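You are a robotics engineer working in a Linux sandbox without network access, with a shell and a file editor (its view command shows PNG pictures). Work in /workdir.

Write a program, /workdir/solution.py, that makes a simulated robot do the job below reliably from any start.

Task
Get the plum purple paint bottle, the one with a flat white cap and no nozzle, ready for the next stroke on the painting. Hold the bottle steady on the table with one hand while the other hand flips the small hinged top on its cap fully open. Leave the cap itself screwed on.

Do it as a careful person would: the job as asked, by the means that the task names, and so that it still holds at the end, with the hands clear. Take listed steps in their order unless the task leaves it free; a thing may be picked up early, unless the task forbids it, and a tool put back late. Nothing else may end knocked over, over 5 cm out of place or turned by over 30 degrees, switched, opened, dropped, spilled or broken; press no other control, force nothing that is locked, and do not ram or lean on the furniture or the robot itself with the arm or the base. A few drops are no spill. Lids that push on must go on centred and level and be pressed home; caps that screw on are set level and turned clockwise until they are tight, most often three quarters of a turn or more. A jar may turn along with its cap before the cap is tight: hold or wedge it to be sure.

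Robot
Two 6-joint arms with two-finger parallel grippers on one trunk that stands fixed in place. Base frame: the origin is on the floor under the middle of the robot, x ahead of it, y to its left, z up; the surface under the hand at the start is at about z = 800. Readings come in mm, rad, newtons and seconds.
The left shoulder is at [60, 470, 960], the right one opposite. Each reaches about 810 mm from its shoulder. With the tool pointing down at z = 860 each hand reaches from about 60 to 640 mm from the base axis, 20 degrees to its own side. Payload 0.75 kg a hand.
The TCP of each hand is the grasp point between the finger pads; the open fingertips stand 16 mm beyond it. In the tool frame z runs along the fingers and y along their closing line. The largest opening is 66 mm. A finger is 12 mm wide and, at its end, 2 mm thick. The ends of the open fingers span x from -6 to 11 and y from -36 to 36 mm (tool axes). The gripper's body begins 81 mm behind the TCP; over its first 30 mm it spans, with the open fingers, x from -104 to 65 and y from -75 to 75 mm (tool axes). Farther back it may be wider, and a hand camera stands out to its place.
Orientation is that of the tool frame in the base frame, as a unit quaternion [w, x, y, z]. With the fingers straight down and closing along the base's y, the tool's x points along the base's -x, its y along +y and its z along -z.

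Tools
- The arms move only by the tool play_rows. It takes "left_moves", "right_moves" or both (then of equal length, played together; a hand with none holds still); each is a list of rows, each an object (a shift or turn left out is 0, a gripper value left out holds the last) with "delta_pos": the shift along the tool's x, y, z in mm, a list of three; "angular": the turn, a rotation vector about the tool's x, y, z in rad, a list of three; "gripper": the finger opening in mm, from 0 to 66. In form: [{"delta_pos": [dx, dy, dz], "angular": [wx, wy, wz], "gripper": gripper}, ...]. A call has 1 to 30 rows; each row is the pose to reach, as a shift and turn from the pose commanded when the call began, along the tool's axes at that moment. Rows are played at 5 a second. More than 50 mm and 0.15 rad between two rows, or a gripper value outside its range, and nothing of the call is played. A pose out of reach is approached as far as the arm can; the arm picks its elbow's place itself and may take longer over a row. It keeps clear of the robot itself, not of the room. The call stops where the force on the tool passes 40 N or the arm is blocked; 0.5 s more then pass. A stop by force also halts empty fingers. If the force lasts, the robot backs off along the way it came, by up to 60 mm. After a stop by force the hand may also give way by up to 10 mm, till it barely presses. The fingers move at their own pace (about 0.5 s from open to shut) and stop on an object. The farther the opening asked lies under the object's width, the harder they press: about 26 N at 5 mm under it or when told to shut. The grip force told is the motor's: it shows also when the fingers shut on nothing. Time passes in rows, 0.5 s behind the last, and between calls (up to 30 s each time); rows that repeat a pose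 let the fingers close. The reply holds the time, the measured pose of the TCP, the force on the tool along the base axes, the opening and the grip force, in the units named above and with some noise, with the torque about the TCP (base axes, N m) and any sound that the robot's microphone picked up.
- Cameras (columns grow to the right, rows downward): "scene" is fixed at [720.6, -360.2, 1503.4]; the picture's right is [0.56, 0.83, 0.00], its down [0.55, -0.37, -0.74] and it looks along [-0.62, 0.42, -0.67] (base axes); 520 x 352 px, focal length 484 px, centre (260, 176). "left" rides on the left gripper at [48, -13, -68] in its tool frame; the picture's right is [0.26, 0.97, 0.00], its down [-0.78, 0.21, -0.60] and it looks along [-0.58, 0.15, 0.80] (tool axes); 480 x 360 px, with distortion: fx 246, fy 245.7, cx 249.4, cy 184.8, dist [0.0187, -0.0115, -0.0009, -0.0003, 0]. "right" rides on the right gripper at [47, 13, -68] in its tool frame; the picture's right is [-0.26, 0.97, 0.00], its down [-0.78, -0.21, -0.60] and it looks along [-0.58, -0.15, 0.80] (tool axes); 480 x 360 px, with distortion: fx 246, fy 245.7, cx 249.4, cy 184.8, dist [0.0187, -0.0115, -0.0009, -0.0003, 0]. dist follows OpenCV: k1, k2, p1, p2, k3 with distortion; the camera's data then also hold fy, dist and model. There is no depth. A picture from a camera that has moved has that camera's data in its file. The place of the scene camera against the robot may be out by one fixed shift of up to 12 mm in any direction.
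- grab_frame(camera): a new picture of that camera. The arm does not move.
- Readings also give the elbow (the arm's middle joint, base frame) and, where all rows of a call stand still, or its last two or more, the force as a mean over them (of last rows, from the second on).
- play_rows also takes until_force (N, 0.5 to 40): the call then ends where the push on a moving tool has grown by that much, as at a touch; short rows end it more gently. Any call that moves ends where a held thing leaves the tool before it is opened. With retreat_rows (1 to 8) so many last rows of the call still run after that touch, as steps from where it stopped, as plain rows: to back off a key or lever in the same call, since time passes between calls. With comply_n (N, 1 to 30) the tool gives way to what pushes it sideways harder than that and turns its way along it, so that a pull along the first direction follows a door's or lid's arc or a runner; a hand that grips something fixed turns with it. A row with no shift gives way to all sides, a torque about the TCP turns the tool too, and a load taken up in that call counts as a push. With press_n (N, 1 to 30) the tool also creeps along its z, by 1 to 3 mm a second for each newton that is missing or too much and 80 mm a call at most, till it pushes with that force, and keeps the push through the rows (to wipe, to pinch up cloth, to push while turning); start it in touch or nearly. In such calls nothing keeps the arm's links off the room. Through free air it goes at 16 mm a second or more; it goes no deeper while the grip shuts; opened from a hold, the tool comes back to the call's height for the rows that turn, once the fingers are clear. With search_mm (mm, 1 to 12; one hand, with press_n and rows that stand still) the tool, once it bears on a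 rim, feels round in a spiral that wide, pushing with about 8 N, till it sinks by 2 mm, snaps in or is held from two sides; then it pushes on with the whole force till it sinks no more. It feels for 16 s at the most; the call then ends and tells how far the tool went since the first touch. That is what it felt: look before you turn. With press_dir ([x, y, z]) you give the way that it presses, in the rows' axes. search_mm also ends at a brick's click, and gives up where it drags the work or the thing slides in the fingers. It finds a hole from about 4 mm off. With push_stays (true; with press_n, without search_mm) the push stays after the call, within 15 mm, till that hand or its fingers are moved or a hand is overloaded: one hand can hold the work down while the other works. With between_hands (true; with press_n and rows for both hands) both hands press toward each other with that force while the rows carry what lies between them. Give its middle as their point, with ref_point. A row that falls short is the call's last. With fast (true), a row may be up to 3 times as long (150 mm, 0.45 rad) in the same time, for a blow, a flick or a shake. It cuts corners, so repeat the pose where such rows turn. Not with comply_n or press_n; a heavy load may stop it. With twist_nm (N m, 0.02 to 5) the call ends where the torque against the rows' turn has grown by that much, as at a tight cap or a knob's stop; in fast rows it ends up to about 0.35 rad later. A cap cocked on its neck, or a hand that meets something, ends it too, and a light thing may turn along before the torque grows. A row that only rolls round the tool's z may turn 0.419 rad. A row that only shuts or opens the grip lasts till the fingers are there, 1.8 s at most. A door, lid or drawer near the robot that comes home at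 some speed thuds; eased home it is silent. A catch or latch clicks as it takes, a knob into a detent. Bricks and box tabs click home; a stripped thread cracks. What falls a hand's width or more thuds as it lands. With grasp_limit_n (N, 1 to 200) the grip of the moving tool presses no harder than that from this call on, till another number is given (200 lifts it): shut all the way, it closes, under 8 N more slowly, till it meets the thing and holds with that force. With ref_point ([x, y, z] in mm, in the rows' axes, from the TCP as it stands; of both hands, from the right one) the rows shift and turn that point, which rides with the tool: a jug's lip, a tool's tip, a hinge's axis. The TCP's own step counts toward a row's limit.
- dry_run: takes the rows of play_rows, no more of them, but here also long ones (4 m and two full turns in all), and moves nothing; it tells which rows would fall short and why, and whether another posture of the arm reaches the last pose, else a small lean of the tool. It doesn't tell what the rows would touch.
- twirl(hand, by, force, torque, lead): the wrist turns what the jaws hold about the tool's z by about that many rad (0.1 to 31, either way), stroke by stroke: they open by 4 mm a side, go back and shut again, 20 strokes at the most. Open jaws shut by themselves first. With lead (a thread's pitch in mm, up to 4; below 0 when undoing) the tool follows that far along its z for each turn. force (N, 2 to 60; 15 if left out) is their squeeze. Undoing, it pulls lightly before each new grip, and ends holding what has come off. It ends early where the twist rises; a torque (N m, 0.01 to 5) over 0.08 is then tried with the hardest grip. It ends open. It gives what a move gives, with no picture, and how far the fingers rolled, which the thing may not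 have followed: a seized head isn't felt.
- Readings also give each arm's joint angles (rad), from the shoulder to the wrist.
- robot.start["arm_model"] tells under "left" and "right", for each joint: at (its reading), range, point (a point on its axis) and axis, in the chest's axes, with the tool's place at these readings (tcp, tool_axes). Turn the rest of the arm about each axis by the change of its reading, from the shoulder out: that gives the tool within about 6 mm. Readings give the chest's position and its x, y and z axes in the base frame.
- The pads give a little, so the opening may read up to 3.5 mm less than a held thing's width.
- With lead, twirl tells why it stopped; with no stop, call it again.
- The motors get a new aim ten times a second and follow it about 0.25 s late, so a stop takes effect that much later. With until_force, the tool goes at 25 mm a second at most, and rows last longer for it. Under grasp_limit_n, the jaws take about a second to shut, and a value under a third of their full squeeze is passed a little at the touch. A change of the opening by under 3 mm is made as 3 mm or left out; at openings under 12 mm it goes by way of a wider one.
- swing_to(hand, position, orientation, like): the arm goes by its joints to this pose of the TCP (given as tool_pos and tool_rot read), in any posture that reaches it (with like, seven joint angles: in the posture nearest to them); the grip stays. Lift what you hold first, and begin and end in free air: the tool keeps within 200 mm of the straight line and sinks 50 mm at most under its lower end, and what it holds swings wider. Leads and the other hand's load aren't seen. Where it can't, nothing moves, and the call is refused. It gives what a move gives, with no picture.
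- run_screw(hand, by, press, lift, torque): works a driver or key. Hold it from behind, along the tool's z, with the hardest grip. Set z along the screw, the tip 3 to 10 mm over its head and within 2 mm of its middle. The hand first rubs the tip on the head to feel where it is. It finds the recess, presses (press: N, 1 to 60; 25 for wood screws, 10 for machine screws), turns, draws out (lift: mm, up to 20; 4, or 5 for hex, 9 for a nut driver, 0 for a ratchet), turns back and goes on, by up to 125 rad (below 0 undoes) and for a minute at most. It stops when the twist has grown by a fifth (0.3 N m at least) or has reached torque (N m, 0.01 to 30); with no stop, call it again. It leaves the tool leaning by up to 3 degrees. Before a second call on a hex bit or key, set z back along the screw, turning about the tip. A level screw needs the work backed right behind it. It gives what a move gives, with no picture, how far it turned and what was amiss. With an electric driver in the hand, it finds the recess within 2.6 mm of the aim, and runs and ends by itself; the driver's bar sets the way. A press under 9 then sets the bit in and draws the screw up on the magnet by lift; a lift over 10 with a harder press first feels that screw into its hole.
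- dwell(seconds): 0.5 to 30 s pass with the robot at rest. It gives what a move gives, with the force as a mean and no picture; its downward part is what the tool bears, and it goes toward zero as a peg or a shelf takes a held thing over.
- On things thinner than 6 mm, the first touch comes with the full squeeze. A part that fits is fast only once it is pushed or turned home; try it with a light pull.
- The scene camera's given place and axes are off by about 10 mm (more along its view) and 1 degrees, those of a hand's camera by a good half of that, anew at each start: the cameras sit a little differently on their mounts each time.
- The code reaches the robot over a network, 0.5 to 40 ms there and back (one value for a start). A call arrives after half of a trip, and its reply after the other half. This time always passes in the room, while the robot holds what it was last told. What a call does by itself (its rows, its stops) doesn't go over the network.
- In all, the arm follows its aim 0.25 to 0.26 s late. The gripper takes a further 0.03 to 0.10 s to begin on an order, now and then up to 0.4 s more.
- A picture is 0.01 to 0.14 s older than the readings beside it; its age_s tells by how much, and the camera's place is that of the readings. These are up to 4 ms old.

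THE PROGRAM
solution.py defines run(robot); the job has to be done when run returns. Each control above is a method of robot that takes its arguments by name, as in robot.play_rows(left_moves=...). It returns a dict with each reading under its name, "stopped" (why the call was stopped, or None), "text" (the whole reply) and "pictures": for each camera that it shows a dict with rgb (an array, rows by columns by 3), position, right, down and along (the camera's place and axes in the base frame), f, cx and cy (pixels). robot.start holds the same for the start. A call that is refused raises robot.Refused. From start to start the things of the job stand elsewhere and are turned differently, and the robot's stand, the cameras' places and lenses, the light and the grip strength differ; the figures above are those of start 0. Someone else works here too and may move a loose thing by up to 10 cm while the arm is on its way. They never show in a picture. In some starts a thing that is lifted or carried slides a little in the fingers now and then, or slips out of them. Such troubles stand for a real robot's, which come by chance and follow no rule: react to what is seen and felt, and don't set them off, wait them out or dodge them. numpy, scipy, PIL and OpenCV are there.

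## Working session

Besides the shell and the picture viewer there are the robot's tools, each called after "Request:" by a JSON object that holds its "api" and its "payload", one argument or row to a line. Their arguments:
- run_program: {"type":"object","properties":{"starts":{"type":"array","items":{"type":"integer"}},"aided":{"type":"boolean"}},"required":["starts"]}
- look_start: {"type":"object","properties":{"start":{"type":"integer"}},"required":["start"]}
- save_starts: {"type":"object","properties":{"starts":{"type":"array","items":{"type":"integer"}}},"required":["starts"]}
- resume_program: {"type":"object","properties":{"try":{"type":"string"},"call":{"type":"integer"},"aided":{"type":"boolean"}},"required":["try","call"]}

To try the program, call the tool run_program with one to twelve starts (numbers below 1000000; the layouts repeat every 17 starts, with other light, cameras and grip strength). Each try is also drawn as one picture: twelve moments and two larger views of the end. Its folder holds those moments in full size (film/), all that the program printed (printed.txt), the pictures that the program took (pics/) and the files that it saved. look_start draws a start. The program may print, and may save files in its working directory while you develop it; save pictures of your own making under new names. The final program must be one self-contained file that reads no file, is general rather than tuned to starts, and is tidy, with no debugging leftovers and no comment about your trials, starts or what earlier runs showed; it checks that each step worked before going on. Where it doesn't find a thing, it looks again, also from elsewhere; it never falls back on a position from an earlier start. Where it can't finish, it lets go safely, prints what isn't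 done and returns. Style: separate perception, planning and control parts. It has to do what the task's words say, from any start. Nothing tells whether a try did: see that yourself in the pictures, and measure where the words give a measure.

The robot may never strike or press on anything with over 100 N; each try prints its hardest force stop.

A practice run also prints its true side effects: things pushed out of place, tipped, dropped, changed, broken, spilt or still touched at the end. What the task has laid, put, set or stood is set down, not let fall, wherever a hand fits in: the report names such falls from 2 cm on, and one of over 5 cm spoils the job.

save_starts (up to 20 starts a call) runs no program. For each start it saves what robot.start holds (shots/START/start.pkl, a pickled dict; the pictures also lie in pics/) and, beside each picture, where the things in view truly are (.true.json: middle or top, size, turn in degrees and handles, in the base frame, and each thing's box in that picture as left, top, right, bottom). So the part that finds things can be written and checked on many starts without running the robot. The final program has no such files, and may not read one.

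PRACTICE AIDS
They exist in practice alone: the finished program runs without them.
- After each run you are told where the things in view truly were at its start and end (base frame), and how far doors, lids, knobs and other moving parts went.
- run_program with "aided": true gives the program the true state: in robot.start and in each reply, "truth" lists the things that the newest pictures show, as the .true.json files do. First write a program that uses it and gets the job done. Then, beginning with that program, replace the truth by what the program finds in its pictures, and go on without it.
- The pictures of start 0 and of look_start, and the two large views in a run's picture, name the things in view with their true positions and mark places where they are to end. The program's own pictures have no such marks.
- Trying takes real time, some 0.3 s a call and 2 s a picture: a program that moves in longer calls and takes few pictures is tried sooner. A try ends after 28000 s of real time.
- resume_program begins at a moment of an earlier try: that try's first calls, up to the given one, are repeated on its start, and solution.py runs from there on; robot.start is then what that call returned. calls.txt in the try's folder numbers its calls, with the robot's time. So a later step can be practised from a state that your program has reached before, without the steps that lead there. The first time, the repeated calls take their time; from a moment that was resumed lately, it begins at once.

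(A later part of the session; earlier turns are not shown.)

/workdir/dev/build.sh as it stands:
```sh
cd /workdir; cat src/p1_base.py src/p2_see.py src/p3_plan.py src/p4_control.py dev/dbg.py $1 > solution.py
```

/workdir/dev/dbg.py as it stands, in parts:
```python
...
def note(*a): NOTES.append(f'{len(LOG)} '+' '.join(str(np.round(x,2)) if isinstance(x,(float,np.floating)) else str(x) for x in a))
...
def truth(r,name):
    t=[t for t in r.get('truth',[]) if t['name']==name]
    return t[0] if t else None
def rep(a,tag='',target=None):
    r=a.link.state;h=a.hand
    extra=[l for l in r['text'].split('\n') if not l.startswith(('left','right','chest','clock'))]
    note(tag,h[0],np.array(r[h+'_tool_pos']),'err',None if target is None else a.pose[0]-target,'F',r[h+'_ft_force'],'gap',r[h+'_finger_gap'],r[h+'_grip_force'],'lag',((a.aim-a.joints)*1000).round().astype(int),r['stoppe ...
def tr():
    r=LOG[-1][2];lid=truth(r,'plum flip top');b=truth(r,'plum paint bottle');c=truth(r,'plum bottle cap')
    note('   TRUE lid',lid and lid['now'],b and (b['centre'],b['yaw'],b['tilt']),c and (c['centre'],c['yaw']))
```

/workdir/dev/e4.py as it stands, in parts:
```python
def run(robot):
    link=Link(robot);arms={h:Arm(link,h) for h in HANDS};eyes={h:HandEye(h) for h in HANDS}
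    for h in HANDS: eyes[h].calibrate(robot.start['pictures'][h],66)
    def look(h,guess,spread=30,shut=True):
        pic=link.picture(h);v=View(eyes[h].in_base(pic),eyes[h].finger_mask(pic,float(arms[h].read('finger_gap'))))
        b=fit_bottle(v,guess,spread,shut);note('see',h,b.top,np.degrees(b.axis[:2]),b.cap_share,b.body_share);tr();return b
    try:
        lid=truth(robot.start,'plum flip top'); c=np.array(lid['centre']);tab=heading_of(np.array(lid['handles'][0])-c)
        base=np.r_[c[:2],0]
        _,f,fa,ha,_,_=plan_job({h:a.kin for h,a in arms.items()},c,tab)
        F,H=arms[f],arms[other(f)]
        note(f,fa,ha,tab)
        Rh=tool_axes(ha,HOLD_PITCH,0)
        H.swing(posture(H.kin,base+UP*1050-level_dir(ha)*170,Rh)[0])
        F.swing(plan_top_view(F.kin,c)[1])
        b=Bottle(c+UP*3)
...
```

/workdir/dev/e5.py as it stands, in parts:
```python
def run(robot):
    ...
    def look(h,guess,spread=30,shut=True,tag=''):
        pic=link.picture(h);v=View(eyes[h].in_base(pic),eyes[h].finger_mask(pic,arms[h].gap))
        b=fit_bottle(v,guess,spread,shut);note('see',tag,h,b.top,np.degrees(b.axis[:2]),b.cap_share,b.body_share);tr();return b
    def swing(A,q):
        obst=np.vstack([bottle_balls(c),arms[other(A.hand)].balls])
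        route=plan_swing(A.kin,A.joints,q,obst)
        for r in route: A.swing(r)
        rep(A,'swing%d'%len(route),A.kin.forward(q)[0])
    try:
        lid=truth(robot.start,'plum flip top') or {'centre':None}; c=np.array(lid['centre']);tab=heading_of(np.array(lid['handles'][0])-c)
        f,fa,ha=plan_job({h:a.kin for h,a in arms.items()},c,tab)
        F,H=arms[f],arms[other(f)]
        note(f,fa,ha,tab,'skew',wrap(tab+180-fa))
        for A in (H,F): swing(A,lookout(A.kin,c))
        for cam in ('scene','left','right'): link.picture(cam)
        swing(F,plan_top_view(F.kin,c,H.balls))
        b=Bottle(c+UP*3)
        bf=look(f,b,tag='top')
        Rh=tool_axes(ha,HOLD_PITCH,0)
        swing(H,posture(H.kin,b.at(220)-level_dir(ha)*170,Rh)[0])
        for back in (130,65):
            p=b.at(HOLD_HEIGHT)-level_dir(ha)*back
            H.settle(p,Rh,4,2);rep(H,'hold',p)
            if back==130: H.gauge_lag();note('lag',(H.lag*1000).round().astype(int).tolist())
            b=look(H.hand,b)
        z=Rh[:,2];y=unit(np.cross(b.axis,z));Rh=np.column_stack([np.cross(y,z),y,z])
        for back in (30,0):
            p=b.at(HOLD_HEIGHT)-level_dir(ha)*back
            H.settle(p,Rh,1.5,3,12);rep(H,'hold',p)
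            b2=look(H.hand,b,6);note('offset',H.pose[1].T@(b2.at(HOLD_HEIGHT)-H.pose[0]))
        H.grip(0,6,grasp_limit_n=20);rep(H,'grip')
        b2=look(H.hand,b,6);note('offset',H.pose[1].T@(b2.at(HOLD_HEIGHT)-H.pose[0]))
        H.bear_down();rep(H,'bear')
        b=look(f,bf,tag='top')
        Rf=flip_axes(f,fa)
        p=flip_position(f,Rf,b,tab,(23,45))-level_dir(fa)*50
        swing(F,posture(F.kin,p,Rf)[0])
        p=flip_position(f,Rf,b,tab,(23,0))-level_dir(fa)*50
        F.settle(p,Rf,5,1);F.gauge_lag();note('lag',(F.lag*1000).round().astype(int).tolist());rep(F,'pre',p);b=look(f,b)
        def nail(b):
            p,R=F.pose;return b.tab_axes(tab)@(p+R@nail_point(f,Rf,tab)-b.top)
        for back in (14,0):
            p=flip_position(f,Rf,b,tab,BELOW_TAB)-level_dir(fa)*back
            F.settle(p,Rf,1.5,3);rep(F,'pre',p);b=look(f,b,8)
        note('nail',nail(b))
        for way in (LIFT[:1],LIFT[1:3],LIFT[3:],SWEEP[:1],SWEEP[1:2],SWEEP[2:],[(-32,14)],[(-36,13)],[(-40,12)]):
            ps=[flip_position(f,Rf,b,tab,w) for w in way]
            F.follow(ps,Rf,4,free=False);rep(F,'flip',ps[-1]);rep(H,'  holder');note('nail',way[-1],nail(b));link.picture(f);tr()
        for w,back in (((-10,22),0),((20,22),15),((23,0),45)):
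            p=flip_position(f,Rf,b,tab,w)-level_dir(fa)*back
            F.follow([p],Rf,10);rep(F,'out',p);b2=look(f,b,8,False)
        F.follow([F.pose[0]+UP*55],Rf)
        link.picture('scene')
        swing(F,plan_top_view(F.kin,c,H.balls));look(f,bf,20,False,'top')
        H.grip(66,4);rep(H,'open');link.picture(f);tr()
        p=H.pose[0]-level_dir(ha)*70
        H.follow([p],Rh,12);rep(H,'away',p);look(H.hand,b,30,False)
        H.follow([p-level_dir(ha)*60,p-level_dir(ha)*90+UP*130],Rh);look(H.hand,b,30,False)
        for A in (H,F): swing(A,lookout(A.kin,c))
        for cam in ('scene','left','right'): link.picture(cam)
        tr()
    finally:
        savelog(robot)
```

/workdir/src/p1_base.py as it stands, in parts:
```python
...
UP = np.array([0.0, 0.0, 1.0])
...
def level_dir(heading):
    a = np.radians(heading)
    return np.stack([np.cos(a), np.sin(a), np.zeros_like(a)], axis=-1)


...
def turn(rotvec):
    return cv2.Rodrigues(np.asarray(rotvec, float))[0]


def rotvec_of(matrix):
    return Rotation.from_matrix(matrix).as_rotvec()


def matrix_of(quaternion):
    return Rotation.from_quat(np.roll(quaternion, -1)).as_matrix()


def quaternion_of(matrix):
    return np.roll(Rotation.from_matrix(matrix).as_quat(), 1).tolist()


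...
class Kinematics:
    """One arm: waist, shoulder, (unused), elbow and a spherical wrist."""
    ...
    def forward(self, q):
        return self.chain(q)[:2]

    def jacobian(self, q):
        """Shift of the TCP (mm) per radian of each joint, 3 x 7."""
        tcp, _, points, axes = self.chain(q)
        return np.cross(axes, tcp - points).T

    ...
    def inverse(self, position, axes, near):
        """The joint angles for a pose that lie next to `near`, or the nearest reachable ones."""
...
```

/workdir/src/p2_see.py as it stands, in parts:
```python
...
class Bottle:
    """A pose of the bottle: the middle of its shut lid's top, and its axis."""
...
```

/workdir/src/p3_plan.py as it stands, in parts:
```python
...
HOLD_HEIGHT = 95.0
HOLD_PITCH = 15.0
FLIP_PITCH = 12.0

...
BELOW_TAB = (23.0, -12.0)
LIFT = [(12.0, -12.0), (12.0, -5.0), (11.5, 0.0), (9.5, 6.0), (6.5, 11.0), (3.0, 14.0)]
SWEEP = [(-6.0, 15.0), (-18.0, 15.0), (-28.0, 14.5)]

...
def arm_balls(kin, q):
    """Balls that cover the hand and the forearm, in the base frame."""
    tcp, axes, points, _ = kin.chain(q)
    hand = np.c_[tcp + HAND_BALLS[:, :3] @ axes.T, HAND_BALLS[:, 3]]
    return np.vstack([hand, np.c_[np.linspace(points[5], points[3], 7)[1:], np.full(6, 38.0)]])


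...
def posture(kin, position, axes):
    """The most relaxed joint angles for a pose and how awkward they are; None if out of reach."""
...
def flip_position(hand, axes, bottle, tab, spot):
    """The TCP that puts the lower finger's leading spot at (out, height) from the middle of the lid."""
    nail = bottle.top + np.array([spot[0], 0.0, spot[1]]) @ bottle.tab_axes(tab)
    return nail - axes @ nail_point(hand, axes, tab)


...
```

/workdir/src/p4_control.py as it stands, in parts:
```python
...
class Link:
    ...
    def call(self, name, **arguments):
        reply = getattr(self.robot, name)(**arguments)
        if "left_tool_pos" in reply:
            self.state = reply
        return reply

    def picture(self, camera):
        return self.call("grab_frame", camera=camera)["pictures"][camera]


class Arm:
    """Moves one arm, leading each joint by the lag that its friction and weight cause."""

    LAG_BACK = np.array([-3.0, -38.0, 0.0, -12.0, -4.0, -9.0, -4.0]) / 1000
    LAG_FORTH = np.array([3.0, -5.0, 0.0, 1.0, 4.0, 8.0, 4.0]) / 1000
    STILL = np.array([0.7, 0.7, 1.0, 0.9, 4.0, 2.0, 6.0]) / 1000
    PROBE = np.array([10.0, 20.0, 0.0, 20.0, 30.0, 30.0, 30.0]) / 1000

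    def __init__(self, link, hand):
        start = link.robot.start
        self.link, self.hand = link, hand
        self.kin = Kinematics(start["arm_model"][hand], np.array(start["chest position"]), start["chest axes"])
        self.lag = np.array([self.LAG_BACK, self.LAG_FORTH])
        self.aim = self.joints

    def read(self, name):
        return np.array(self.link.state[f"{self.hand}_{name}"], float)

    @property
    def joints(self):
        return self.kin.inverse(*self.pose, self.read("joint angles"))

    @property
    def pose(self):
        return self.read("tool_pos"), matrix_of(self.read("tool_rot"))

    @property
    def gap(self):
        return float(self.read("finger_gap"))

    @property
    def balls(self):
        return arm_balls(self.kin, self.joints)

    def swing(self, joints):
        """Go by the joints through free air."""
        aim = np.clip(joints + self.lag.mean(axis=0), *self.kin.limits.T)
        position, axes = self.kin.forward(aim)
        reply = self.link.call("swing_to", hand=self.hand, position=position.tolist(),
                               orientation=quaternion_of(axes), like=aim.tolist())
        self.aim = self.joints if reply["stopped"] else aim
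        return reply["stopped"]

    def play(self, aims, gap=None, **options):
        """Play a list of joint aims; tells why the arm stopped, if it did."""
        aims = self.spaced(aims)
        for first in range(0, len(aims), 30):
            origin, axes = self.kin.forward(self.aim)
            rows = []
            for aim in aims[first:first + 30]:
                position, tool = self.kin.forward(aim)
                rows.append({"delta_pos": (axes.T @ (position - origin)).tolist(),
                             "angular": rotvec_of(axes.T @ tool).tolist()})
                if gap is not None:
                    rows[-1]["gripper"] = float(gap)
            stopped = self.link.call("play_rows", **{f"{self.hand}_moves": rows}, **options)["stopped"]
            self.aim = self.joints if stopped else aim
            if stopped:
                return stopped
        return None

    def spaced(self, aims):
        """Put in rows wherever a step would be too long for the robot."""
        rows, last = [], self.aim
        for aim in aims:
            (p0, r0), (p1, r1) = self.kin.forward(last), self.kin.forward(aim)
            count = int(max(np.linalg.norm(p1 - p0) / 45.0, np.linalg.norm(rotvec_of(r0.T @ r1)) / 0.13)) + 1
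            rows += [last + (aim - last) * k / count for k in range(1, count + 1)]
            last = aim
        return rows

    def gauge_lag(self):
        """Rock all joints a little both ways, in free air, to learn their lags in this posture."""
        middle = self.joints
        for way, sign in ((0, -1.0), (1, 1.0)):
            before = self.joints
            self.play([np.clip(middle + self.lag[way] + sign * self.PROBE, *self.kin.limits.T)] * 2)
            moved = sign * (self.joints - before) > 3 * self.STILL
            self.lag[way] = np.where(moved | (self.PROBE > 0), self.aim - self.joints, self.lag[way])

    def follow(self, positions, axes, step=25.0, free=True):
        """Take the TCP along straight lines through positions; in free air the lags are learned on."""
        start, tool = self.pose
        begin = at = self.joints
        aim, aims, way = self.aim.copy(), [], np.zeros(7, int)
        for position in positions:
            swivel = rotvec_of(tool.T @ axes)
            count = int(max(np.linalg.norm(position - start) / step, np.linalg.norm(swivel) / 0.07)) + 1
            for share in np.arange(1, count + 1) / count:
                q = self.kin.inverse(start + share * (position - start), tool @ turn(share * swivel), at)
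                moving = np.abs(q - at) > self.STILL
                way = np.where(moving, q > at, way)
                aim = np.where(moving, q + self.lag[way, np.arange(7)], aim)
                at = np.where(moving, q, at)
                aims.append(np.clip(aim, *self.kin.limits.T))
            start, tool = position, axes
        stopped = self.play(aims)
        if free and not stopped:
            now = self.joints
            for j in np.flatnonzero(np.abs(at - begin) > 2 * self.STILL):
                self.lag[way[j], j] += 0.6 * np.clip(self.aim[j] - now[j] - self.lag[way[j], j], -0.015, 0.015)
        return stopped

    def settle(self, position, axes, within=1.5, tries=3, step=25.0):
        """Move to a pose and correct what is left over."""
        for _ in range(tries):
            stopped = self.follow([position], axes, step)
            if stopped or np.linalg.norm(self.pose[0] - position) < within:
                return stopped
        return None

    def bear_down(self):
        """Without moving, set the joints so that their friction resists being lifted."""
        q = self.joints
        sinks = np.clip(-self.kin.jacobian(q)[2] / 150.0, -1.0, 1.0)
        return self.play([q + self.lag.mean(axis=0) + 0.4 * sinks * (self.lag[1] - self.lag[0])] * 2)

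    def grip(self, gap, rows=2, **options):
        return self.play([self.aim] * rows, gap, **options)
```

```bash
cd /workdir && python - <<'EOF'
s=open('src/p4_control.py').read()
a=s.index('class Arm:')
s=s[:a]+'''class Arm:
    """Moves one arm. A joint rests anywhere within `band` of its aim less `sag`, so each aim is led by that."""

    STILL = np.array([0.7, 0.7, 1.0, 0.9, 4.0, 2.0, 6.0]) / 1000

    def __init__(self, link, hand):
        start = link.robot.start
        self.link, self.hand = link, hand
        self.kin = Kinematics(start["arm_model"][hand], np.array(start["chest position"]), start["chest axes"])
        self.sag = np.array([0.0, -20.0, 0.0, -6.0, 0.0, 0.0, 0.0]) / 1000
        self.band = np.array([2.5, 18.0, 0.0, 7.0, 3.0, 4.0, 3.0]) / 1000
        self.aim = self.joints

    def read(self, name):
        return np.array(self.link.state[f"{self.hand}_{name}"], float)

    @property
    def joints(self):
        return self.kin.inverse(*self.pose, self.read("joint angles"))

    @property
    def pose(self):
        return self.read("tool_pos"), matrix_of(self.read("tool_rot"))

    @property
    def gap(self):
        return float(self.read("finger_gap"))

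    @property
    def balls(self):
        return arm_balls(self.kin, self.joints)

    def swing(self, joints):
        """Go by the joints through free air."""
        self.sag = np.array([0.0, -20.0, 0.0, -6.0, 0.0, 0.0, 0.0]) / 1000
        aim = np.clip(joints + self.sag + self.band * np.clip((joints - self.joints) / 0.05, -1, 1), *self.kin.limits.T)
        position, axes = self.kin.forward(aim)
        reply = self.link.call("swing_to", hand=self.hand, position=position.tolist(),
                               orientation=quaternion_of(axes), like=aim.tolist())
        self.aim = self.joints if reply["stopped"] else aim
        return reply["stopped"]

    def play(self, aims, gap=None, **options):
        """Play a list of joint aims; tells why the arm stopped, if it did."""
        aims = self.spaced(aims)
        for first in range(0, len(aims), 30):
            origin, axes = self.kin.forward(self.aim)
            rows = []
            for aim in aims[first:first + 30]:
                position, tool = self.kin.forward(aim)
                rows.append({"delta_pos": (axes.T @ (position - origin)).tolist(),
                             "angular": rotvec_of(axes.T @ tool).tolist()})
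                if gap is not None:
                    rows[-1]["gripper"] = float(gap)
            stopped = self.link.call("play_rows", **{f"{self.hand}_moves": rows}, **options)["stopped"]
            self.aim = self.joints if stopped else aim
            if stopped:
                return stopped
        return None

    def spaced(self, aims):
        """Put in rows wherever a step would be too long for the robot."""
        rows, last = [], self.aim
        for aim in aims:
            (p0, r0), (p1, r1) = self.kin.forward(last), self.kin.forward(aim)
            count = int(max(np.linalg.norm(p1 - p0) / 45.0, np.linalg.norm(rotvec_of(r0.T @ r1)) / 0.13)) + 1
            rows += [last + (aim - last) * k / count for k in range(1, count + 1)]
            last = aim
        return rows

    def gauge_friction(self):
        """Rock the shoulder and the elbow a little, in free air, to learn their friction in this posture."""
        middle, way, lags = self.joints, np.array([0.0, 1.0, 0.0, -1.0, 0.0, 0.0, 0.0]), []
        for sign in (-1.0, 1.0):
            aim = np.where(way == 0, self.aim, middle + self.sag + sign * way * (self.band + 0.022))
            self.play([np.clip(aim, *self.kin.limits.T)] * 2)
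            lags.append(self.aim - self.joints)
        self.raw=0.5 * way * (lags[1] - lags[0])
        self.band = np.where(way == 0, self.band, 0.4 * self.band + 0.6 * np.abs(lags[1] - lags[0]) / 2)
        self.sag = np.where(way == 0, self.sag, lags[1] - way * self.band)

    def follow(self, positions, axes, step=25.0, free=True):
        """Take the TCP along straight lines through positions; in free air the sag is learned on."""
        start, tool = self.pose
        begin = at = self.joints
        aim, aims, way = self.aim.copy(), [], np.zeros(7)
        for position in positions:
            swivel = rotvec_of(tool.T @ axes)
            count = int(max(np.linalg.norm(position - start) / step, np.linalg.norm(swivel) / 0.07)) + 1
            for share in np.arange(1, count + 1) / count:
                q = self.kin.inverse(start + share * (position - start), tool @ turn(share * swivel), at)
                moving = np.abs(q - at) > self.STILL
                way = np.where(moving, np.sign(q - at), way)
                aim = np.where(moving, q + self.sag + way * self.band, aim)
                at = np.where(moving, q, at)
                aims.append(np.clip(aim, *self.kin.limits.T))
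            start, tool = position, axes
        stopped = self.play(aims)
        if free and not stopped:
            self.learn_sag(begin, way)
        return stopped

    def learn_sag(self, begin, way):
        """A joint that moved rests at an edge of its band; one that stuck was not led far enough."""
        now = self.joints
        lag, moved = self.aim - now, np.abs(now - begin) > self.STILL + 0.001
        edge = np.where(way == 0, np.sign(now - begin), way)
        inside = np.clip(self.sag, lag - self.band, lag + self.band) + 0.2 * way * self.band
        self.sag = np.where(moved, self.sag + 0.8 * (lag - edge * self.band - self.sag), inside)

    def settle(self, position, axes, within=(1.5, 1.5, 1.5), tries=3, step=25.0):
        """Move to a pose and correct what is left over, till it is within so much along each tool axis."""
        for _ in range(tries):
            stopped = self.follow([position], axes, step)
            if stopped or np.all(np.abs((self.pose[0] - position) @ axes) < within):
                return stopped
        return None

    def bear_down(self):
        """Without moving, set the joints so that their friction resists being lifted."""
        q = self.joints
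        sinks = np.clip(-self.kin.jacobian(q)[2] / 150.0, -1.0, 1.0)
        return self.play([q + self.sag + 0.7 * sinks * self.band] * 2)

    def grip(self, gap, rows=2, **options):
        return self.play([self.aim] * rows, gap, **options)
'''
open('src/p4_control.py','w').write(s)
s=open('src/p3_plan.py').read()
s=s.replace('FLIP_PITCH = 12.0','FLIP_PITCH = 14.0').replace('''LIFT = [(12.0, -12.0), (12.0, -5.0), (11.5, 0.0), (9.5, 6.0), (6.5, 11.0), (3.0, 14.0)]
SWEEP = [(-6.0, 15.0), (-18.0, 15.0), (-28.0, 14.5)]''','''LIFT = [(12.0, -12.0), (12.0, -3.0), (10.0, 5.0), (4.0, 11.0)]
SWEEP = [(-6.0, 13.0), (-16.0, 13.0), (-26.0, 13.0)]''')
open('src/p3_plan.py','w').write(s)
s=open('dev/e5.py').read()
s=s.replace("H.gauge_lag();note('lag',(H.lag*1000).round().astype(int).tolist())","H.gauge_friction();note('band',H.raw[[1,3]]*1000,H.sag*1000,np.linalg.norm((H.pose[0]-H.kin.shoulder)[:2]))")
s=s.replace("F.gauge_lag();note('lag',(F.lag*1000).round().astype(int).tolist())","F.gauge_friction();note('band',F.raw[[1,3]]*1000,F.sag*1000,np.linalg.norm((F.pose[0]-F.kin.shoulder)[:2]))")
s=s.replace("""        for back in (30,0):
            p=b.at(HOLD_HEIGHT)-level_dir(ha)*back
            H.settle(p,Rh,1.5,3,12);rep(H,'hold',p)
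            b2=look(H.hand,b,6);note('offset',H.pose[1].T@(b2.at(HOLD_HEIGHT)-H.pose[0]))
""","""        for back in (30,0,0):
            p=b.at(HOLD_HEIGHT)-level_dir(ha)*back
            H.settle(p,Rh,(5,1,3),3,12);rep(H,'hold',p)
            b2=look(H.hand,b,6);off=H.pose[1].T@(b2.at(HOLD_HEIGHT)-H.pose[0]);note('offset',off)
            d=b2.at(HOLD_HEIGHT)-b.at(HOLD_HEIGHT);b=Bottle(b.top+d*[1,1,0],b.axis)
            if back==0 and abs(off[1])<1: break
""")
s=s.replace("F.settle(p,Rf,1.5,3)","F.settle(p,Rf,(2,2.5,2),3)")
s=s.replace("""        for way in (LIFT[:1],LIFT[1:3],LIFT[3:],SWEEP[:1],SWEEP[1:2],SWEEP[2:],[(-32,14)],[(-36,13)],[(-40,12)]):
            ps=[flip_position(f,Rf,b,tab,w) for w in way]
            F.follow(ps,Rf,4,free=False);rep(F,'flip',ps[-1]);rep(H,'  holder');note('nail',way[-1],nail(b));link.picture(f);tr()
""","""        def ang(): n=nail(b);return np.degrees(np.arctan2(n[2]-2.3+6,n[0]+15.3))
        for w in LIFT+SWEEP+[(-32,12),(-35,12)]:
            ps=[flip_position(f,Rf,b,tab,w)]
            F.follow(ps,Rf,4,free=w in SWEEP);rep(F,'flip',ps[-1]);note('nail',w,nail(b),ang());link.picture(f);tr()
            if w==SWEEP[0] or w==SWEEP[1]:
                pass
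            if ang()>136: break
""")
s=s.replace("for w,back in (((-10,22),0),((20,22),15),((23,0),45)):","for w,back in (((-5,18),0),((10,20),25),((23,10),45)):")
s=s.replace("H.follow([p-level_dir(ha)*60,p-level_dir(ha)*90+UP*130],Rh);look(H.hand,b,30,False)","H.follow([p-level_dir(ha)*60,p-level_dir(ha)*90+UP*130],Rh);link.picture(f)")
s=s.replace("lid=truth(robot.start,'plum flip top') or {'centre':None};","lid=truth(robot.start,'plum flip top');")
open('dev/e7.py','w').write(s)
EOF
sh dev/build.sh dev/e7.py
```

```text
(no output)
```

Request:
{"api": "run_program", "payload": {
  "starts": [2,3,4,5,6,7,8,9,10],
  "aided": true
}}

```text
start 2: the program ran to its end; ended at 72 s after 76 calls; force stops 0; side effects: none; picture: runs/009_start2/film.png
truly, at the start (base frame, mm): plum paint bottle middle [378.0, -60.0, 880.0], turned 100.0 degrees; plum flip top middle [378.0, -60.0, 967.0], turned to -0.0 degrees (shut 0.0, open 130.0); plum bottle cap middle [378.0, -60.0, 956.0], turned 100.0 degrees
truly, at the end (base frame, mm): plum paint bottle middle [377.0, -61.0, 880.0], turned 99.0 degrees; plum flip top middle [349.0, -65.0, 975.0], turned to 130.0 degrees (shut 0.0, open 130.0); plum bottle cap middle [377.0, -61.0, 956.0], turned 99.0 degrees
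truly, parts that move: plum flip top turns from 0 (shut) to 130 (open) degrees: -0 at the start, -0 to 130 on the way, 130 at the end

start 3: the program ran to its end; ended at 65 s after 70 calls; force stops 0; side effects: none; picture: runs/009_start3/film.png
truly, at the start (base frame, mm): plum paint bottle middle [457.0, -113.0, 880.0], turned -77.0 degrees; plum flip top middle [457.0, -113.0, 967.0], turned to -0.0 degrees (shut 0.0, open 130.0); plum bottle cap middle [457.0, -113.0, 956.0], turned -77.0 degrees
truly, at the end (base frame, mm): plum paint bottle middle [460.0, -113.0, 880.0], turned -77.0 degrees; plum flip top middle [487.0, -106.0, 975.0], turned to 130.0 degrees (shut 0.0, open 130.0); plum bottle cap middle [460.0, -113.0, 956.0], turned -77.0 degrees
truly, parts that move: plum flip top turns from 0 (shut) to 130 (open) degrees: -0 at the start, -0 to 130 on the way, 130 at the end

start 4: the program ran to its end; ended at 70 s after 77 calls; force stops 0; side effects: none; picture: runs/009_start4/film.png
truly, at the start (base frame, mm): plum paint bottle middle [408.0, -25.0, 880.0], turned 82.0 degrees; plum flip top middle [408.0, -25.0, 967.0], turned to -0.0 degrees (shut 0.0, open 130.0); plum bottle cap middle [408.0, -25.0, 956.0], turned 82.0 degrees
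truly, at the end (base frame, mm): plum paint bottle middle [406.0, -24.0, 880.0], turned 82.0 degrees; plum flip top middle [379.0, -20.0, 975.0], turned to 130.0 degrees (shut 0.0, open 130.0); plum bottle cap middle [406.0, -24.0, 956.0], turned 82.0 degrees
truly, parts that move: plum flip top turns from 0 (shut) to 130 (open) degrees: -0 at the start, -0 to 130 on the way, 130 at the end

start 5: the program ran to its end; ended at 71 s after 75 calls; force stops 0; side effects: none; picture: runs/009_start5/film.png
truly, at the start (base frame, mm): plum paint bottle middle [459.0, 74.0, 880.0], turned -23.0 degrees; plum flip top middle [459.0, 74.0, 967.0], turned to -0.0 degrees (shut 0.0, open 130.0); plum bottle cap middle [459.0, 74.0, 956.0], turned -23.0 degrees; sky blue cup lid middle [631.0, 384.0, 894.0], turned -90.0 degrees
truly, at the end (base frame, mm): plum paint bottle middle [456.0, 74.0, 880.0], turned -24.0 degrees; plum flip top middle [467.0, 100.0, 975.0], turned to 130.0 degrees (shut 0.0, open 130.0); plum bottle cap middle [456.0, 74.0, 956.0], turned -24.0 degrees; sky blue cup lid middle [631.0, 384.0, 894.0], turned -90.0 degrees
truly, parts that move: plum flip top turns from 0 (shut) to 130 (open) degrees: -0 at the start, -0 to 130 on the way, 130 at the end; teal nozzle tip turns from 0 (shut) to 130 (open) degrees: -0 at the start, -0 to -0 on the way, -0 at the end

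start 6: the program ran to its end; ended at 72 s after 77 calls; force stops 0; side effects: none; picture: runs/009_start6/film.png
truly, at the start (base frame, mm): plum paint bottle middle [478.0, 5.0, 880.0], turned 70.0 degrees; plum flip top middle [478.0, 5.0, 967.0], turned to -0.0 degrees (shut 0.0, open 130.0); plum bottle cap middle [478.0, 5.0, 956.0], turned 70.0 degrees
truly, at the end (base frame, mm): plum paint bottle middle [477.0, 6.0, 880.0], turned 72.0 degrees; plum flip top middle [451.0, 14.0, 975.0], turned to 130.0 degrees (shut 0.0, open 130.0); plum bottle cap middle [477.0, 6.0, 956.0], turned 72.0 degrees
truly, parts that move: plum flip top turns from 0 (shut) to 130 (open) degrees: -0 at the start, -0 to 130 on the way, 130 at the end

start 7: the program ran to its end; ended at 68 s after 76 calls; force stops 0; side effects: none; picture: runs/009_start7/film.png
truly, at the start (base frame, mm): plum paint bottle middle [510.0, 17.0, 880.0], turned 114.0 degrees; plum flip top middle [510.0, 17.0, 967.0], turned to -0.0 degrees (shut 0.0, open 130.0); plum bottle cap middle [510.0, 17.0, 956.0], turned 114.0 degrees
truly, at the end (base frame, mm): plum paint bottle middle [510.0, 17.0, 880.0], turned 111.0 degrees; plum flip top middle [484.0, 7.0, 975.0], turned to 130.0 degrees (shut 0.0, open 130.0); plum bottle cap middle [510.0, 17.0, 956.0], turned 111.0 degrees
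truly, parts that move: plum flip top turns from 0 (shut) to 130 (open) degrees: -0 at the start, -0 to 130 on the way, 130 at the end; teal nozzle tip turns from 0 (shut) to 130 (open) degrees: -0 at the start, -0 to -0 on the way, -0 at the end; mint flip top turns from 0 (shut) to 130 (open) degrees: -0 at the start, -0 to -0 on the way, -0 at the end

start 8: the program ran to its end; ended at 71 s after 77 calls; force stops 0; side effects: none; picture: runs/009_start8/film.png
truly, at the start (base frame, mm): plum paint bottle middle [488.0, -69.0, 880.0], turned 114.0 degrees; plum flip top middle [488.0, -69.0, 967.0], turned to -0.0 degrees (shut 0.0, open 130.0); plum bottle cap middle [488.0, -69.0, 956.0], turned 114.0 degrees
truly, at the end (base frame, mm): plum paint bottle middle [487.0, -70.0, 880.0], turned 115.0 degrees; plum flip top middle [462.0, -81.0, 975.0], turned to 130.0 degrees (shut 0.0, open 130.0); plum bottle cap middle [487.0, -70.0, 956.0], turned 115.0 degrees
truly, parts that move: plum flip top turns from 0 (shut) to 130 (open) degrees: -0 at the start, -0 to 130 on the way, 130 at the end

start 9: the program ran to its end; ended at 70 s after 72 calls; force stops 0; side effects: none; picture: runs/009_start9/film.png
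truly, at the start (base frame, mm): plum paint bottle middle [561.0, 20.0, 880.0], turned -129.0 degrees; plum flip top middle [561.0, 20.0, 967.0], turned to -0.0 degrees (shut 0.0, open 130.0); plum bottle cap middle [561.0, 20.0, 956.0], turned -129.0 degrees
truly, at the end (base frame, mm): plum paint bottle middle [562.0, 19.0, 880.0], turned -130.0 degrees; plum flip top middle [583.0, 1.0, 975.0], turned to 130.0 degrees (shut 0.0, open 130.0); plum bottle cap middle [562.0, 19.0, 956.0], turned -130.0 degrees
truly, parts that move: plum flip top turns from 0 (shut) to 130 (open) degrees: -0 at the start, -0 to 130 on the way, 130 at the end; teal nozzle tip turns from 0 (shut) to 130 (open) degrees: -0 at the start, -0 to -0 on the way, -0 at the end

start 10: the program ran to its end; ended at 65 s after 74 calls; force stops 0; side effects: none; picture: runs/009_start10/film.png
truly, at the start (base frame, mm): plum paint bottle middle [436.0, -73.0, 880.0], turned 33.0 degrees; plum flip top middle [436.0, -73.0, 967.0], turned to -0.0 degrees (shut 0.0, open 130.0); plum bottle cap middle [436.0, -73.0, 956.0], turned 33.0 degrees
truly, at the end (base frame, mm): plum paint bottle middle [437.0, -74.0, 880.0], turned 32.0 degrees; plum flip top middle [423.0, -50.0, 975.0], turned to 130.0 degrees (shut 0.0, open 130.0); plum bottle cap middle [437.0, -74.0, 956.0], turned 32.0 degrees
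truly, parts that move: plum flip top turns from 0 (shut) to 130 (open) degrees: -0 at the start, -0 to 130 on the way, 130 at the end
```

Request:
{"api": "run_program", "payload": {
  "starts": [11,12,13,14,15,16,17,18,19,20],
  "aided": true
}}

```text
start 11: the program ran to its end; ended at 67 s after 68 calls; force stops 0; side effects: none; picture: runs/010_start11/film.png
truly, at the start (base frame, mm): plum paint bottle middle [326.0, -19.0, 880.0], turned -12.0 degrees; plum flip top middle [326.0, -19.0, 967.0], turned to -0.0 degrees (shut 0.0, open 130.0); plum bottle cap middle [326.0, -19.0, 956.0], turned -12.0 degrees
truly, at the end (base frame, mm): plum paint bottle middle [327.0, -19.0, 880.0], turned -13.0 degrees; plum flip top middle [333.0, 7.0, 975.0], turned to 130.0 degrees (shut 0.0, open 130.0); plum bottle cap middle [327.0, -19.0, 956.0], turned -13.0 degrees
truly, parts that move: plum flip top turns from 0 (shut) to 130 (open) degrees: -0 at the start, -0 to 130 on the way, 130 at the end

start 12: the program ran to its end; ended at 68 s after 72 calls; force stops 0; side effects: none; picture: runs/010_start12/film.png
truly, at the start (base frame, mm): plum paint bottle middle [438.0, 38.0, 880.0], turned -122.0 degrees; plum flip top middle [438.0, 38.0, 967.0], turned to -0.0 degrees (shut 0.0, open 130.0); plum bottle cap middle [438.0, 38.0, 956.0], turned -122.0 degrees; sky blue cup lid middle [631.0, 334.0, 894.0], turned -90.0 degrees
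truly, at the end (base frame, mm): plum paint bottle middle [440.0, 37.0, 880.0], turned -122.0 degrees; plum flip top middle [464.0, 22.0, 975.0], turned to 130.0 degrees (shut 0.0, open 130.0); plum bottle cap middle [440.0, 37.0, 956.0], turned -122.0 degrees
truly, parts that move: plum flip top turns from 0 (shut) to 130 (open) degrees: -0 at the start, -0 to 130 on the way, 130 at the end

start 13: the program ran to its end; ended at 67 s after 74 calls; force stops 0; side effects: none; picture: runs/010_start13/film.png
truly, at the start (base frame, mm): plum paint bottle middle [414.0, -93.0, 880.0], turned 118.0 degrees; plum flip top middle [414.0, -93.0, 967.0], turned to -0.0 degrees (shut 0.0, open 130.0); plum bottle cap middle [414.0, -93.0, 956.0], turned 118.0 degrees
truly, at the end (base frame, mm): plum paint bottle middle [412.0, -94.0, 880.0], turned 118.0 degrees; plum flip top middle [388.0, -107.0, 975.0], turned to 130.0 degrees (shut 0.0, open 130.0); plum bottle cap middle [412.0, -94.0, 956.0], turned 118.0 degrees
truly, parts that move: plum flip top turns from 0 (shut) to 130 (open) degrees: -0 at the start, -0 to 130 on the way, 130 at the end

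start 14: the program ran to its end; ended at 66 s after 72 calls; force stops 0; side effects: none; picture: runs/010_start14/film.png
truly, at the start (base frame, mm): plum paint bottle middle [358.0, -127.0, 880.0], turned -95.0 degrees; plum flip top middle [358.0, -127.0, 967.0], turned to -0.0 degrees (shut 0.0, open 130.0); plum bottle cap middle [358.0, -127.0, 956.0], turned -95.0 degrees; sky blue cup lid middle [581.0, 334.0, 894.0], turned -90.0 degrees; aqua cup lid middle [623.0, 413.0, 886.0], turned 10.0 degrees; mint flip top middle [697.0, 426.0, 969.0], turned to -0.0 degrees (shut 0.0, open 130.0); mint bottle cap middle [697.0, 426.0, 957.0], turned -70.0 degrees; sky blue paint cup middle [581.0, 334.0, 847.0], turned -90.0 degrees; aqua paint cup middle [623.0, 413.0, 843.0], turned 10.0 degrees; viridian cup lid middle [670.0, 331.0, 898.0], turned -50.0 degrees; teal nozzle tip middle [730.0, 361.0, 990.0], turned to -0.0 degrees (shut 0.0, open 130.0); teal nozzle cap middle [734.0, 372.0, 972.0], turned 158.0 degrees; mint paint bottle middle [697.0, 426.0, 881.0], turned -70.0 degrees; canvas riser middle [680.0, -392.0, 830.0], turned -76.0 degrees; viridian paint cup middle [670.0, 331.0, 849.0], turned -50.0 degrees; teal squeeze bottle middle [734.0, 372.0, 879.0], turned 158.0 degrees
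truly, at the end (base frame, mm): plum paint bottle middle [359.0, -128.0, 880.0], turned -94.0 degrees; plum flip top middle [386.0, -130.0, 975.0], turned to 130.0 degrees (shut 0.0, open 130.0); plum bottle cap middle [359.0, -128.0, 956.0], turned -94.0 degrees
truly, parts that move: plum flip top turns from 0 (shut) to 130 (open) degrees: -0 at the start, -0 to 130 on the way, 130 at the end; mint flip top turns from 0 (shut) to 130 (open) degrees: -0 at the start, -0 to -0 on the way, -0 at the end; teal nozzle tip turns from 0 (shut) to 130 (open) degrees: -0 at the start, -0 to -0 on the way, -0 at the end

start 15: the program ran to its end; ended at 70 s after 74 calls; force stops 0; side effects: none; picture: runs/010_start15/film.png
truly, at the start (base frame, mm): plum paint bottle middle [444.0, -74.0, 880.0], turned -86.0 degrees; plum flip top middle [444.0, -74.0, 967.0], turned to -0.0 degrees (shut 0.0, open 130.0); plum bottle cap middle [444.0, -74.0, 956.0], turned -86.0 degrees
truly, at the end (base frame, mm): plum paint bottle middle [446.0, -73.0, 880.0], turned -85.0 degrees; plum flip top middle [473.0, -71.0, 975.0], turned to 130.0 degrees (shut 0.0, open 130.0); plum bottle cap middle [446.0, -73.0, 956.0], turned -85.0 degrees
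truly, parts that move: plum flip top turns from 0 (shut) to 130 (open) degrees: -0 at the start, -0 to 130 on the way, 130 at the end

start 16: the program ran to its end; ended at 66 s after 71 calls; force stops 0; side effects: none; picture: runs/010_start16/film.png
truly, at the start (base frame, mm): plum paint bottle middle [428.0, -26.0, 880.0], turned -19.0 degrees; plum flip top middle [428.0, -26.0, 967.0], turned to -0.0 degrees (shut 0.0, open 130.0); plum bottle cap middle [428.0, -26.0, 956.0], turned -19.0 degrees
truly, at the end (base frame, mm): plum paint bottle middle [434.0, -27.0, 880.0], turned -19.0 degrees; plum flip top middle [443.0, -1.0, 975.0], turned to 130.0 degrees (shut 0.0, open 130.0); plum bottle cap middle [434.0, -27.0, 956.0], turned -19.0 degrees; sky blue cup lid middle [581.0, 384.0, 894.0], turned -90.0 degrees
truly, parts that move: plum flip top turns from 0 (shut) to 130 (open) degrees: -0 at the start, -0 to 130 on the way, 130 at the end

start 17: the program ran to its end; ended at 69 s after 73 calls; force stops 0; side effects: none; picture: runs/010_start17/film.png
truly, at the start (base frame, mm): plum paint bottle middle [435.0, -69.0, 880.0], turned -51.0 degrees; plum flip top middle [435.0, -69.0, 967.0], turned to -0.0 degrees (shut 0.0, open 130.0); plum bottle cap middle [435.0, -69.0, 956.0], turned -51.0 degrees
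truly, at the end (base frame, mm): plum paint bottle middle [436.0, -67.0, 880.0], turned -51.0 degrees; plum flip top middle [458.0, -50.0, 975.0], turned to 130.0 degrees (shut 0.0, open 130.0); plum bottle cap middle [436.0, -67.0, 956.0], turned -51.0 degrees
truly, parts that move: plum flip top turns from 0 (shut) to 130 (open) degrees: -0 at the start, -0 to 130 on the way, 130 at the end

start 18: the program ran to its end; ended at 70 s after 76 calls; force stops 0; side effects: none; picture: runs/010_start18/film.png
truly, at the start (base frame, mm): plum paint bottle middle [529.0, -114.0, 880.0], turned 122.0 degrees; plum flip top middle [529.0, -114.0, 967.0], turned to -0.0 degrees (shut 0.0, open 130.0); plum bottle cap middle [529.0, -114.0, 956.0], turned 122.0 degrees
truly, at the end (base frame, mm): plum paint bottle middle [531.0, -113.0, 880.0], turned 121.0 degrees; plum flip top middle [507.0, -128.0, 975.0], turned to 130.0 degrees (shut 0.0, open 130.0); plum bottle cap middle [531.0, -113.0, 956.0], turned 121.0 degrees; sky blue cup lid middle [631.0, 284.0, 894.0], turned -90.0 degrees
truly, parts that move: plum flip top turns from 0 (shut) to 130 (open) degrees: -0 at the start, -0 to 130 on the way, 130 at the end

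start 19: the program ran to its end; ended at 71 s after 76 calls; force stops 0; side effects: none; picture: runs/010_start19/film.png
truly, at the start (base frame, mm): plum paint bottle middle [378.0, -60.0, 880.0], turned 100.0 degrees; plum flip top middle [378.0, -60.0, 967.0], turned to -0.0 degrees (shut 0.0, open 130.0); plum bottle cap middle [378.0, -60.0, 956.0], turned 100.0 degrees
truly, at the end (base frame, mm): plum paint bottle middle [376.0, -60.0, 880.0], turned 100.0 degrees; plum flip top middle [349.0, -65.0, 975.0], turned to 130.0 degrees (shut 0.0, open 130.0); plum bottle cap middle [376.0, -60.0, 956.0], turned 100.0 degrees
truly, parts that move: plum flip top turns from 0 (shut) to 130 (open) degrees: -0 at the start, -0 to 130 on the way, 130 at the end

start 20: the program ran to its end; ended at 66 s after 70 calls; force stops 0; side effects: none; picture: runs/010_start20/film.png
truly, at the start (base frame, mm): plum paint bottle middle [457.0, -113.0, 880.0], turned -77.0 degrees; plum flip top middle [457.0, -113.0, 967.0], turned to -0.0 degrees (shut 0.0, open 130.0); plum bottle cap middle [457.0, -113.0, 956.0], turned -77.0 degrees
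truly, at the end (base frame, mm): plum paint bottle middle [460.0, -113.0, 880.0], turned -77.0 degrees; plum flip top middle [487.0, -106.0, 975.0], turned to 130.0 degrees (shut 0.0, open 130.0); plum bottle cap middle [460.0, -113.0, 956.0], turned -77.0 degrees
truly, parts that move: plum flip top turns from 0 (shut) to 130 (open) degrees: -0 at the start, -0 to 130 on the way, 130 at the end
```

```bash
cd /workdir && grep -h "band" runs/009_*/notes.txt runs/010_*/notes.txt | cut -c1-120 | awk '{printf "%s | ", $0; if (NR%2==0) print ""}'; for d in runs/009_* runs/010_*; do echo $d $(head -1 $d/notes.txt | awk '{print $2,$7}') $(grep -A1 " nail (" $d/notes.txt | grep -v '^--' | awk '/nail/{gsub(/[\[\]]/," ");printf "(%d,%d,%d)",$5,$6,$7} /TRUE/{printf "%d ",$4}'); done
```

```text
11 band [23.7  9.7] [ -2.2 -30.8   0.    2.3   1.7   3.3  -0.4] 589.61 | 28 band [18.9  8.9] [  1.2 -17.9   0.   -8.8   7.5   0.   -4.9] 503.91 | 
11 band [16.2  8.7] [  0.2 -16.2   0.   -5.8   0.4  -4.6  -1.9] 405.26 | 30 band [21.9  6.3] [ -0.4 -28.1   0.   -1.7   7.5  -1.4  -2.7] 609.53 | 
11 band [16.9  5.3] [  1.8 -21.8   0.   -5.7  10.   -6.4  -5.7] 589.73 | 26 band [14.9  6.4] [  0.4 -18.3   0.   -8.8  -6.4  -8.5   3.8] 464.02 | 
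11 band [13.9  6.7] [ -3.1 -20.3   0.   -5.1   1.6  -9.3  -6.5] 490.15 | 30 band [25.8 11.2] [  1.3 -21.6   0.  -16.1   4.3  -2.5   0.9] 566.89 | 
11 band [16.1  7.1] [  3.5  -5.7   0.  -11.7   1.6 -14.6  -0. ] 439.63 | 31 band [20.7  8.4] [  1.5 -25.1   0.   -1.6   3.8  -0.1   1.1] 599.59 | 
11 band [15.2  6. ] [  2.  -21.4   0.   -5.7   1.7   1.5   2.2] 521.63 | 30 band [22.   2.5] [ -2.6 -34.2   0.    5.5   5.4   2.3  -3.1] 624.81 | 
11 band [19.6  8.3] [  0.1 -26.2   0.   -4.9   8.4   1.4  -4.2] 573.83 | 30 band [23.4 14.5] [ -0.8 -24.9   0.  -12.7   7.7   0.4  -1.9] 627.89 | 
11 band [18.1  4.2] [ -0.5 -26.4   0.   -2.5   4.6   4.6   3. ] 499.61 | 31 band [23.8 12.2] [ -0.2 -24.3   0.  -12.2  14.   -4.1 -11.6] 660.31 | 
11 band [18.9  7.6] [  1.6 -22.1   0.  -10.1   2.3  -1.3  -0.4] 576.76 | 28 band [17.6  5.2] [  2.1 -23.    0.   -2.7   6.1   1.   -3.3] 602.67 | 
11 band [15.7  8.6] [ -3.8 -22.1   0.   -5.9  -5.5  -4.7   1.3] 442.45 | 26 band [15.1  9.1] [ -2.  -16.9   0.  -16.   -3.1  -1.7   5.4] 451.34 | 
11 band [18.4  6.1] [ -1.7 -17.5   0.   -7.7  -2.2  -4.    3. ] 510.92 | 28 band [17.   5.7] [  0.6 -17.4   0.   -6.5   1.3  -0.2  -9.3] 502.47 | 
11 band [18.3  8. ] [  0.9 -20.2   0.   -6.4   4.3   4.9  -3.2] 430.65 | 30 band [23.5 10.5] [ -0.6 -28.6   0.   -8.5   8.   -0.1  -3. ] 631.3 | 
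11 band [19.6  9.1] [  0.9 -21.2   0.  -10.1  -0.8  -2.2   3.5] 549.69 | 26 band [13.1  9. ] [  0.5 -18.5   0.   -6.1  -2.3  -6.7  -1.6] 399.67 | 
11 band [18.1 10.9] [ -0.7 -23.4   0.   -7.1   6.8  -8.1  -3.4] 550.08 | 28 band [16.4  6.6] [  1.5 -17.2   0.   -7.5  -1.1  -5.4  -5. ] 484.82 | 
11 band [14.7  6.8] [  3.1 -17.1   0.   -5.2   6.   -6.1  -4. ] 496.16 | 27 band [15.  8.] [ -1.9 -20.1   0.   -5.2  -0.4  -5.5   3.3] 508.54 | 
11 band [17.2  9.2] [ -3.9 -19.1   0.  -10.4  -8.5  -8.5   0. ] 530.1 | 31 band [13.7  6.5] [  0.7 -20.5   0.   -3.6   1.3  -1.7   1.9] 476.42 | 
11 band [20.6  5.1] [ -1.1 -20.8   0.   -4.5   4.2   1.   -1.9] 518.57 | 30 band [19.3  4.7] [ -2.1 -32.6   0.    3.1   6.5   4.9  -1.8] 715.0 | 
11 band [12.1  7.7] [ -2.9 -17.3   0.   -3.5  -3.3  -3.6  -2.2] 406.62 | 30 band [22.7  5.6] [ -3.2 -24.2   0.  -10.7   7.4   3.5  -6. ] 606.27 | 
11 band [19.  7.] [  0.9 -20.6   0.   -4.4   8.9  -6.9  -5.1] 589.51 | 26 band [15.6 10.2] [ -0.5 -16.4   0.   -7.4  -7.7  -9.5   5.2] 463.44 | 
runs/009_start10 right 42.13 (16,1,-12)0 (16,0,-9)0 (9,0,4)23 (4,0,9)39 (-5,0,11)63 (-16,0,12)94 (-26,-1,12)124 (-30,0,13)130 (-31,1,13)130
runs/009_start2 left -55.95 (14,0,-15)0 (14,0,-7)1 (9,0,1)18 (3,0,7)38 (-5,0,11)61 (-16,0,12)93 (-24,0,12)121 (-30,0,14)130 (-31,1,15)130
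runs/009_start3 right -18.72 (12,-2,-12)0 (13,-1,-8)0 (12,-1,-7)0 (3,0,8)35 (-6,0,12)62 (-16,0,13)92 (-25,0,12)119 (-31,-1,13)130 (-33,-1,12)130
runs/009_start4 right 53.01 (14,-1,-13)0 (14,0,-4)6 (10,0,4)26 (4,0,10)44 (-4,0,14)66 (-16,-1,12)97 (-26,0,12)126 (-29,0,14)130 (-30,0,14)130
runs/009_start5 right -7.38 (12,1,-11)0 (12,0,-8)0 (10,0,-2)8 (4,0,15)40 (-6,0,22)59 (-16,0,24)79 (-25,1,23)81 (-33,-1,5)130
runs/009_start6 right 55.8 (16,0,-14)0 (16,-1,-9)0 (10,0,5)25 (5,0,9)39 (-4,0,11)65 (-16,0,13)103 (-25,0,14)130 (-26,-1,15)130 (-27,-1,14)130
runs/009_start7 left -61.17 (15,2,-15)0 (16,0,-9)0 (15,2,-9)0 (4,0,8)36 (-5,0,11)63 (-16,0,12)100 (-25,0,12)130 (-27,0,13)130 (-28,1,14)130
runs/009_start8 left -64.81 (16,1,-16)0 (17,0,-8)0 (9,0,-1)16 (3,0,8)42 (-5,0,10)68 (-15,0,12)98 (-25,0,13)126 (-28,0,14)130 (-29,1,14)130
runs/009_start9 left 23.77 (13,0,-12)0 (13,0,-13)0 (11,0,-10)0 (4,0,5)34 (-5,0,10)61 (-16,0,13)90 (-24,0,12)109 (-33,0,11)127
runs/010_start11 right 7.28 (12,2,-11)0 (12,2,-10)0 (10,2,-6)0 (1,-1,8)37 (-9,-2,11)65 (-15,2,12)87 (-26,-2,12)119 (-31,0,11)130
runs/010_start12 left 7.86 (12,0,-12)0 (12,0,-11)0 (10,0,0)13 (3,0,9)40 (-6,-1,12)63 (-15,0,12)87 (-26,0,12)117 (-32,0,11)130
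runs/010_start13 left -49.1 (16,0,-12)0 (15,0,-4)1 (14,0,-1)6 (5,0,14)38 (-2,0,19)55 (-20,0,23)89 (-30,1,15)130 (-29,0,9)130
runs/010_start14 right -27.38 (13,0,-12)0 (13,0,-6)0 (10,0,4)23 (4,1,11)42 (-5,0,13)62 (-16,0,11)91 (-26,0,13)118 (-31,0,13)130 (-33,-1,13)130
runs/010_start15 right -27.51 (14,-1,-12)0 (14,-1,-8)0 (13,-2,-6)0 (5,-1,10)37 (-4,0,12)58 (-16,-1,13)91 (-24,0,11)121 (-31,-1,13)130 (-33,-2,13)130
runs/010_start16 right -0.9 (12,2,-12)0 (13,1,-11)0 (11,1,-7)0 (2,-3,8)29 (-5,0,12)49 (-15,0,13)78 (-26,0,13)116 (-31,0,12)130 (-34,1,13)130
runs/010_start17 right -18.78 (13,0,-11)0 (13,0,-6)0 (10,0,4)21 (4,0,12)42 (-5,0,14)64 (-14,0,14)87 (-25,0,12)120 (-32,0,12)130
runs/010_start18 left -77.8 (16,0,-18)0 (16,1,-11)0 (16,1,-4)0 (14,2,1)11 (-5,1,7)55 (-15,0,12)94 (-27,0,13)126 (-28,0,13)130 (-29,0,13)130
runs/010_start19 left -55.95 (15,0,-14)0 (15,0,-10)0 (11,0,2)20 (6,0,9)37 (-4,0,11)59 (-16,0,14)94 (-25,0,13)124 (-28,1,14)130 (-30,1,14)130
runs/010_start20 right -18.73 (13,-1,-12)0 (13,0,-11)0 (8,0,2)19 (2,0,9)37 (-7,0,12)63 (-16,1,12)89 (-26,0,12)120 (-31,0,12)130 (-33,-1,12)130
```

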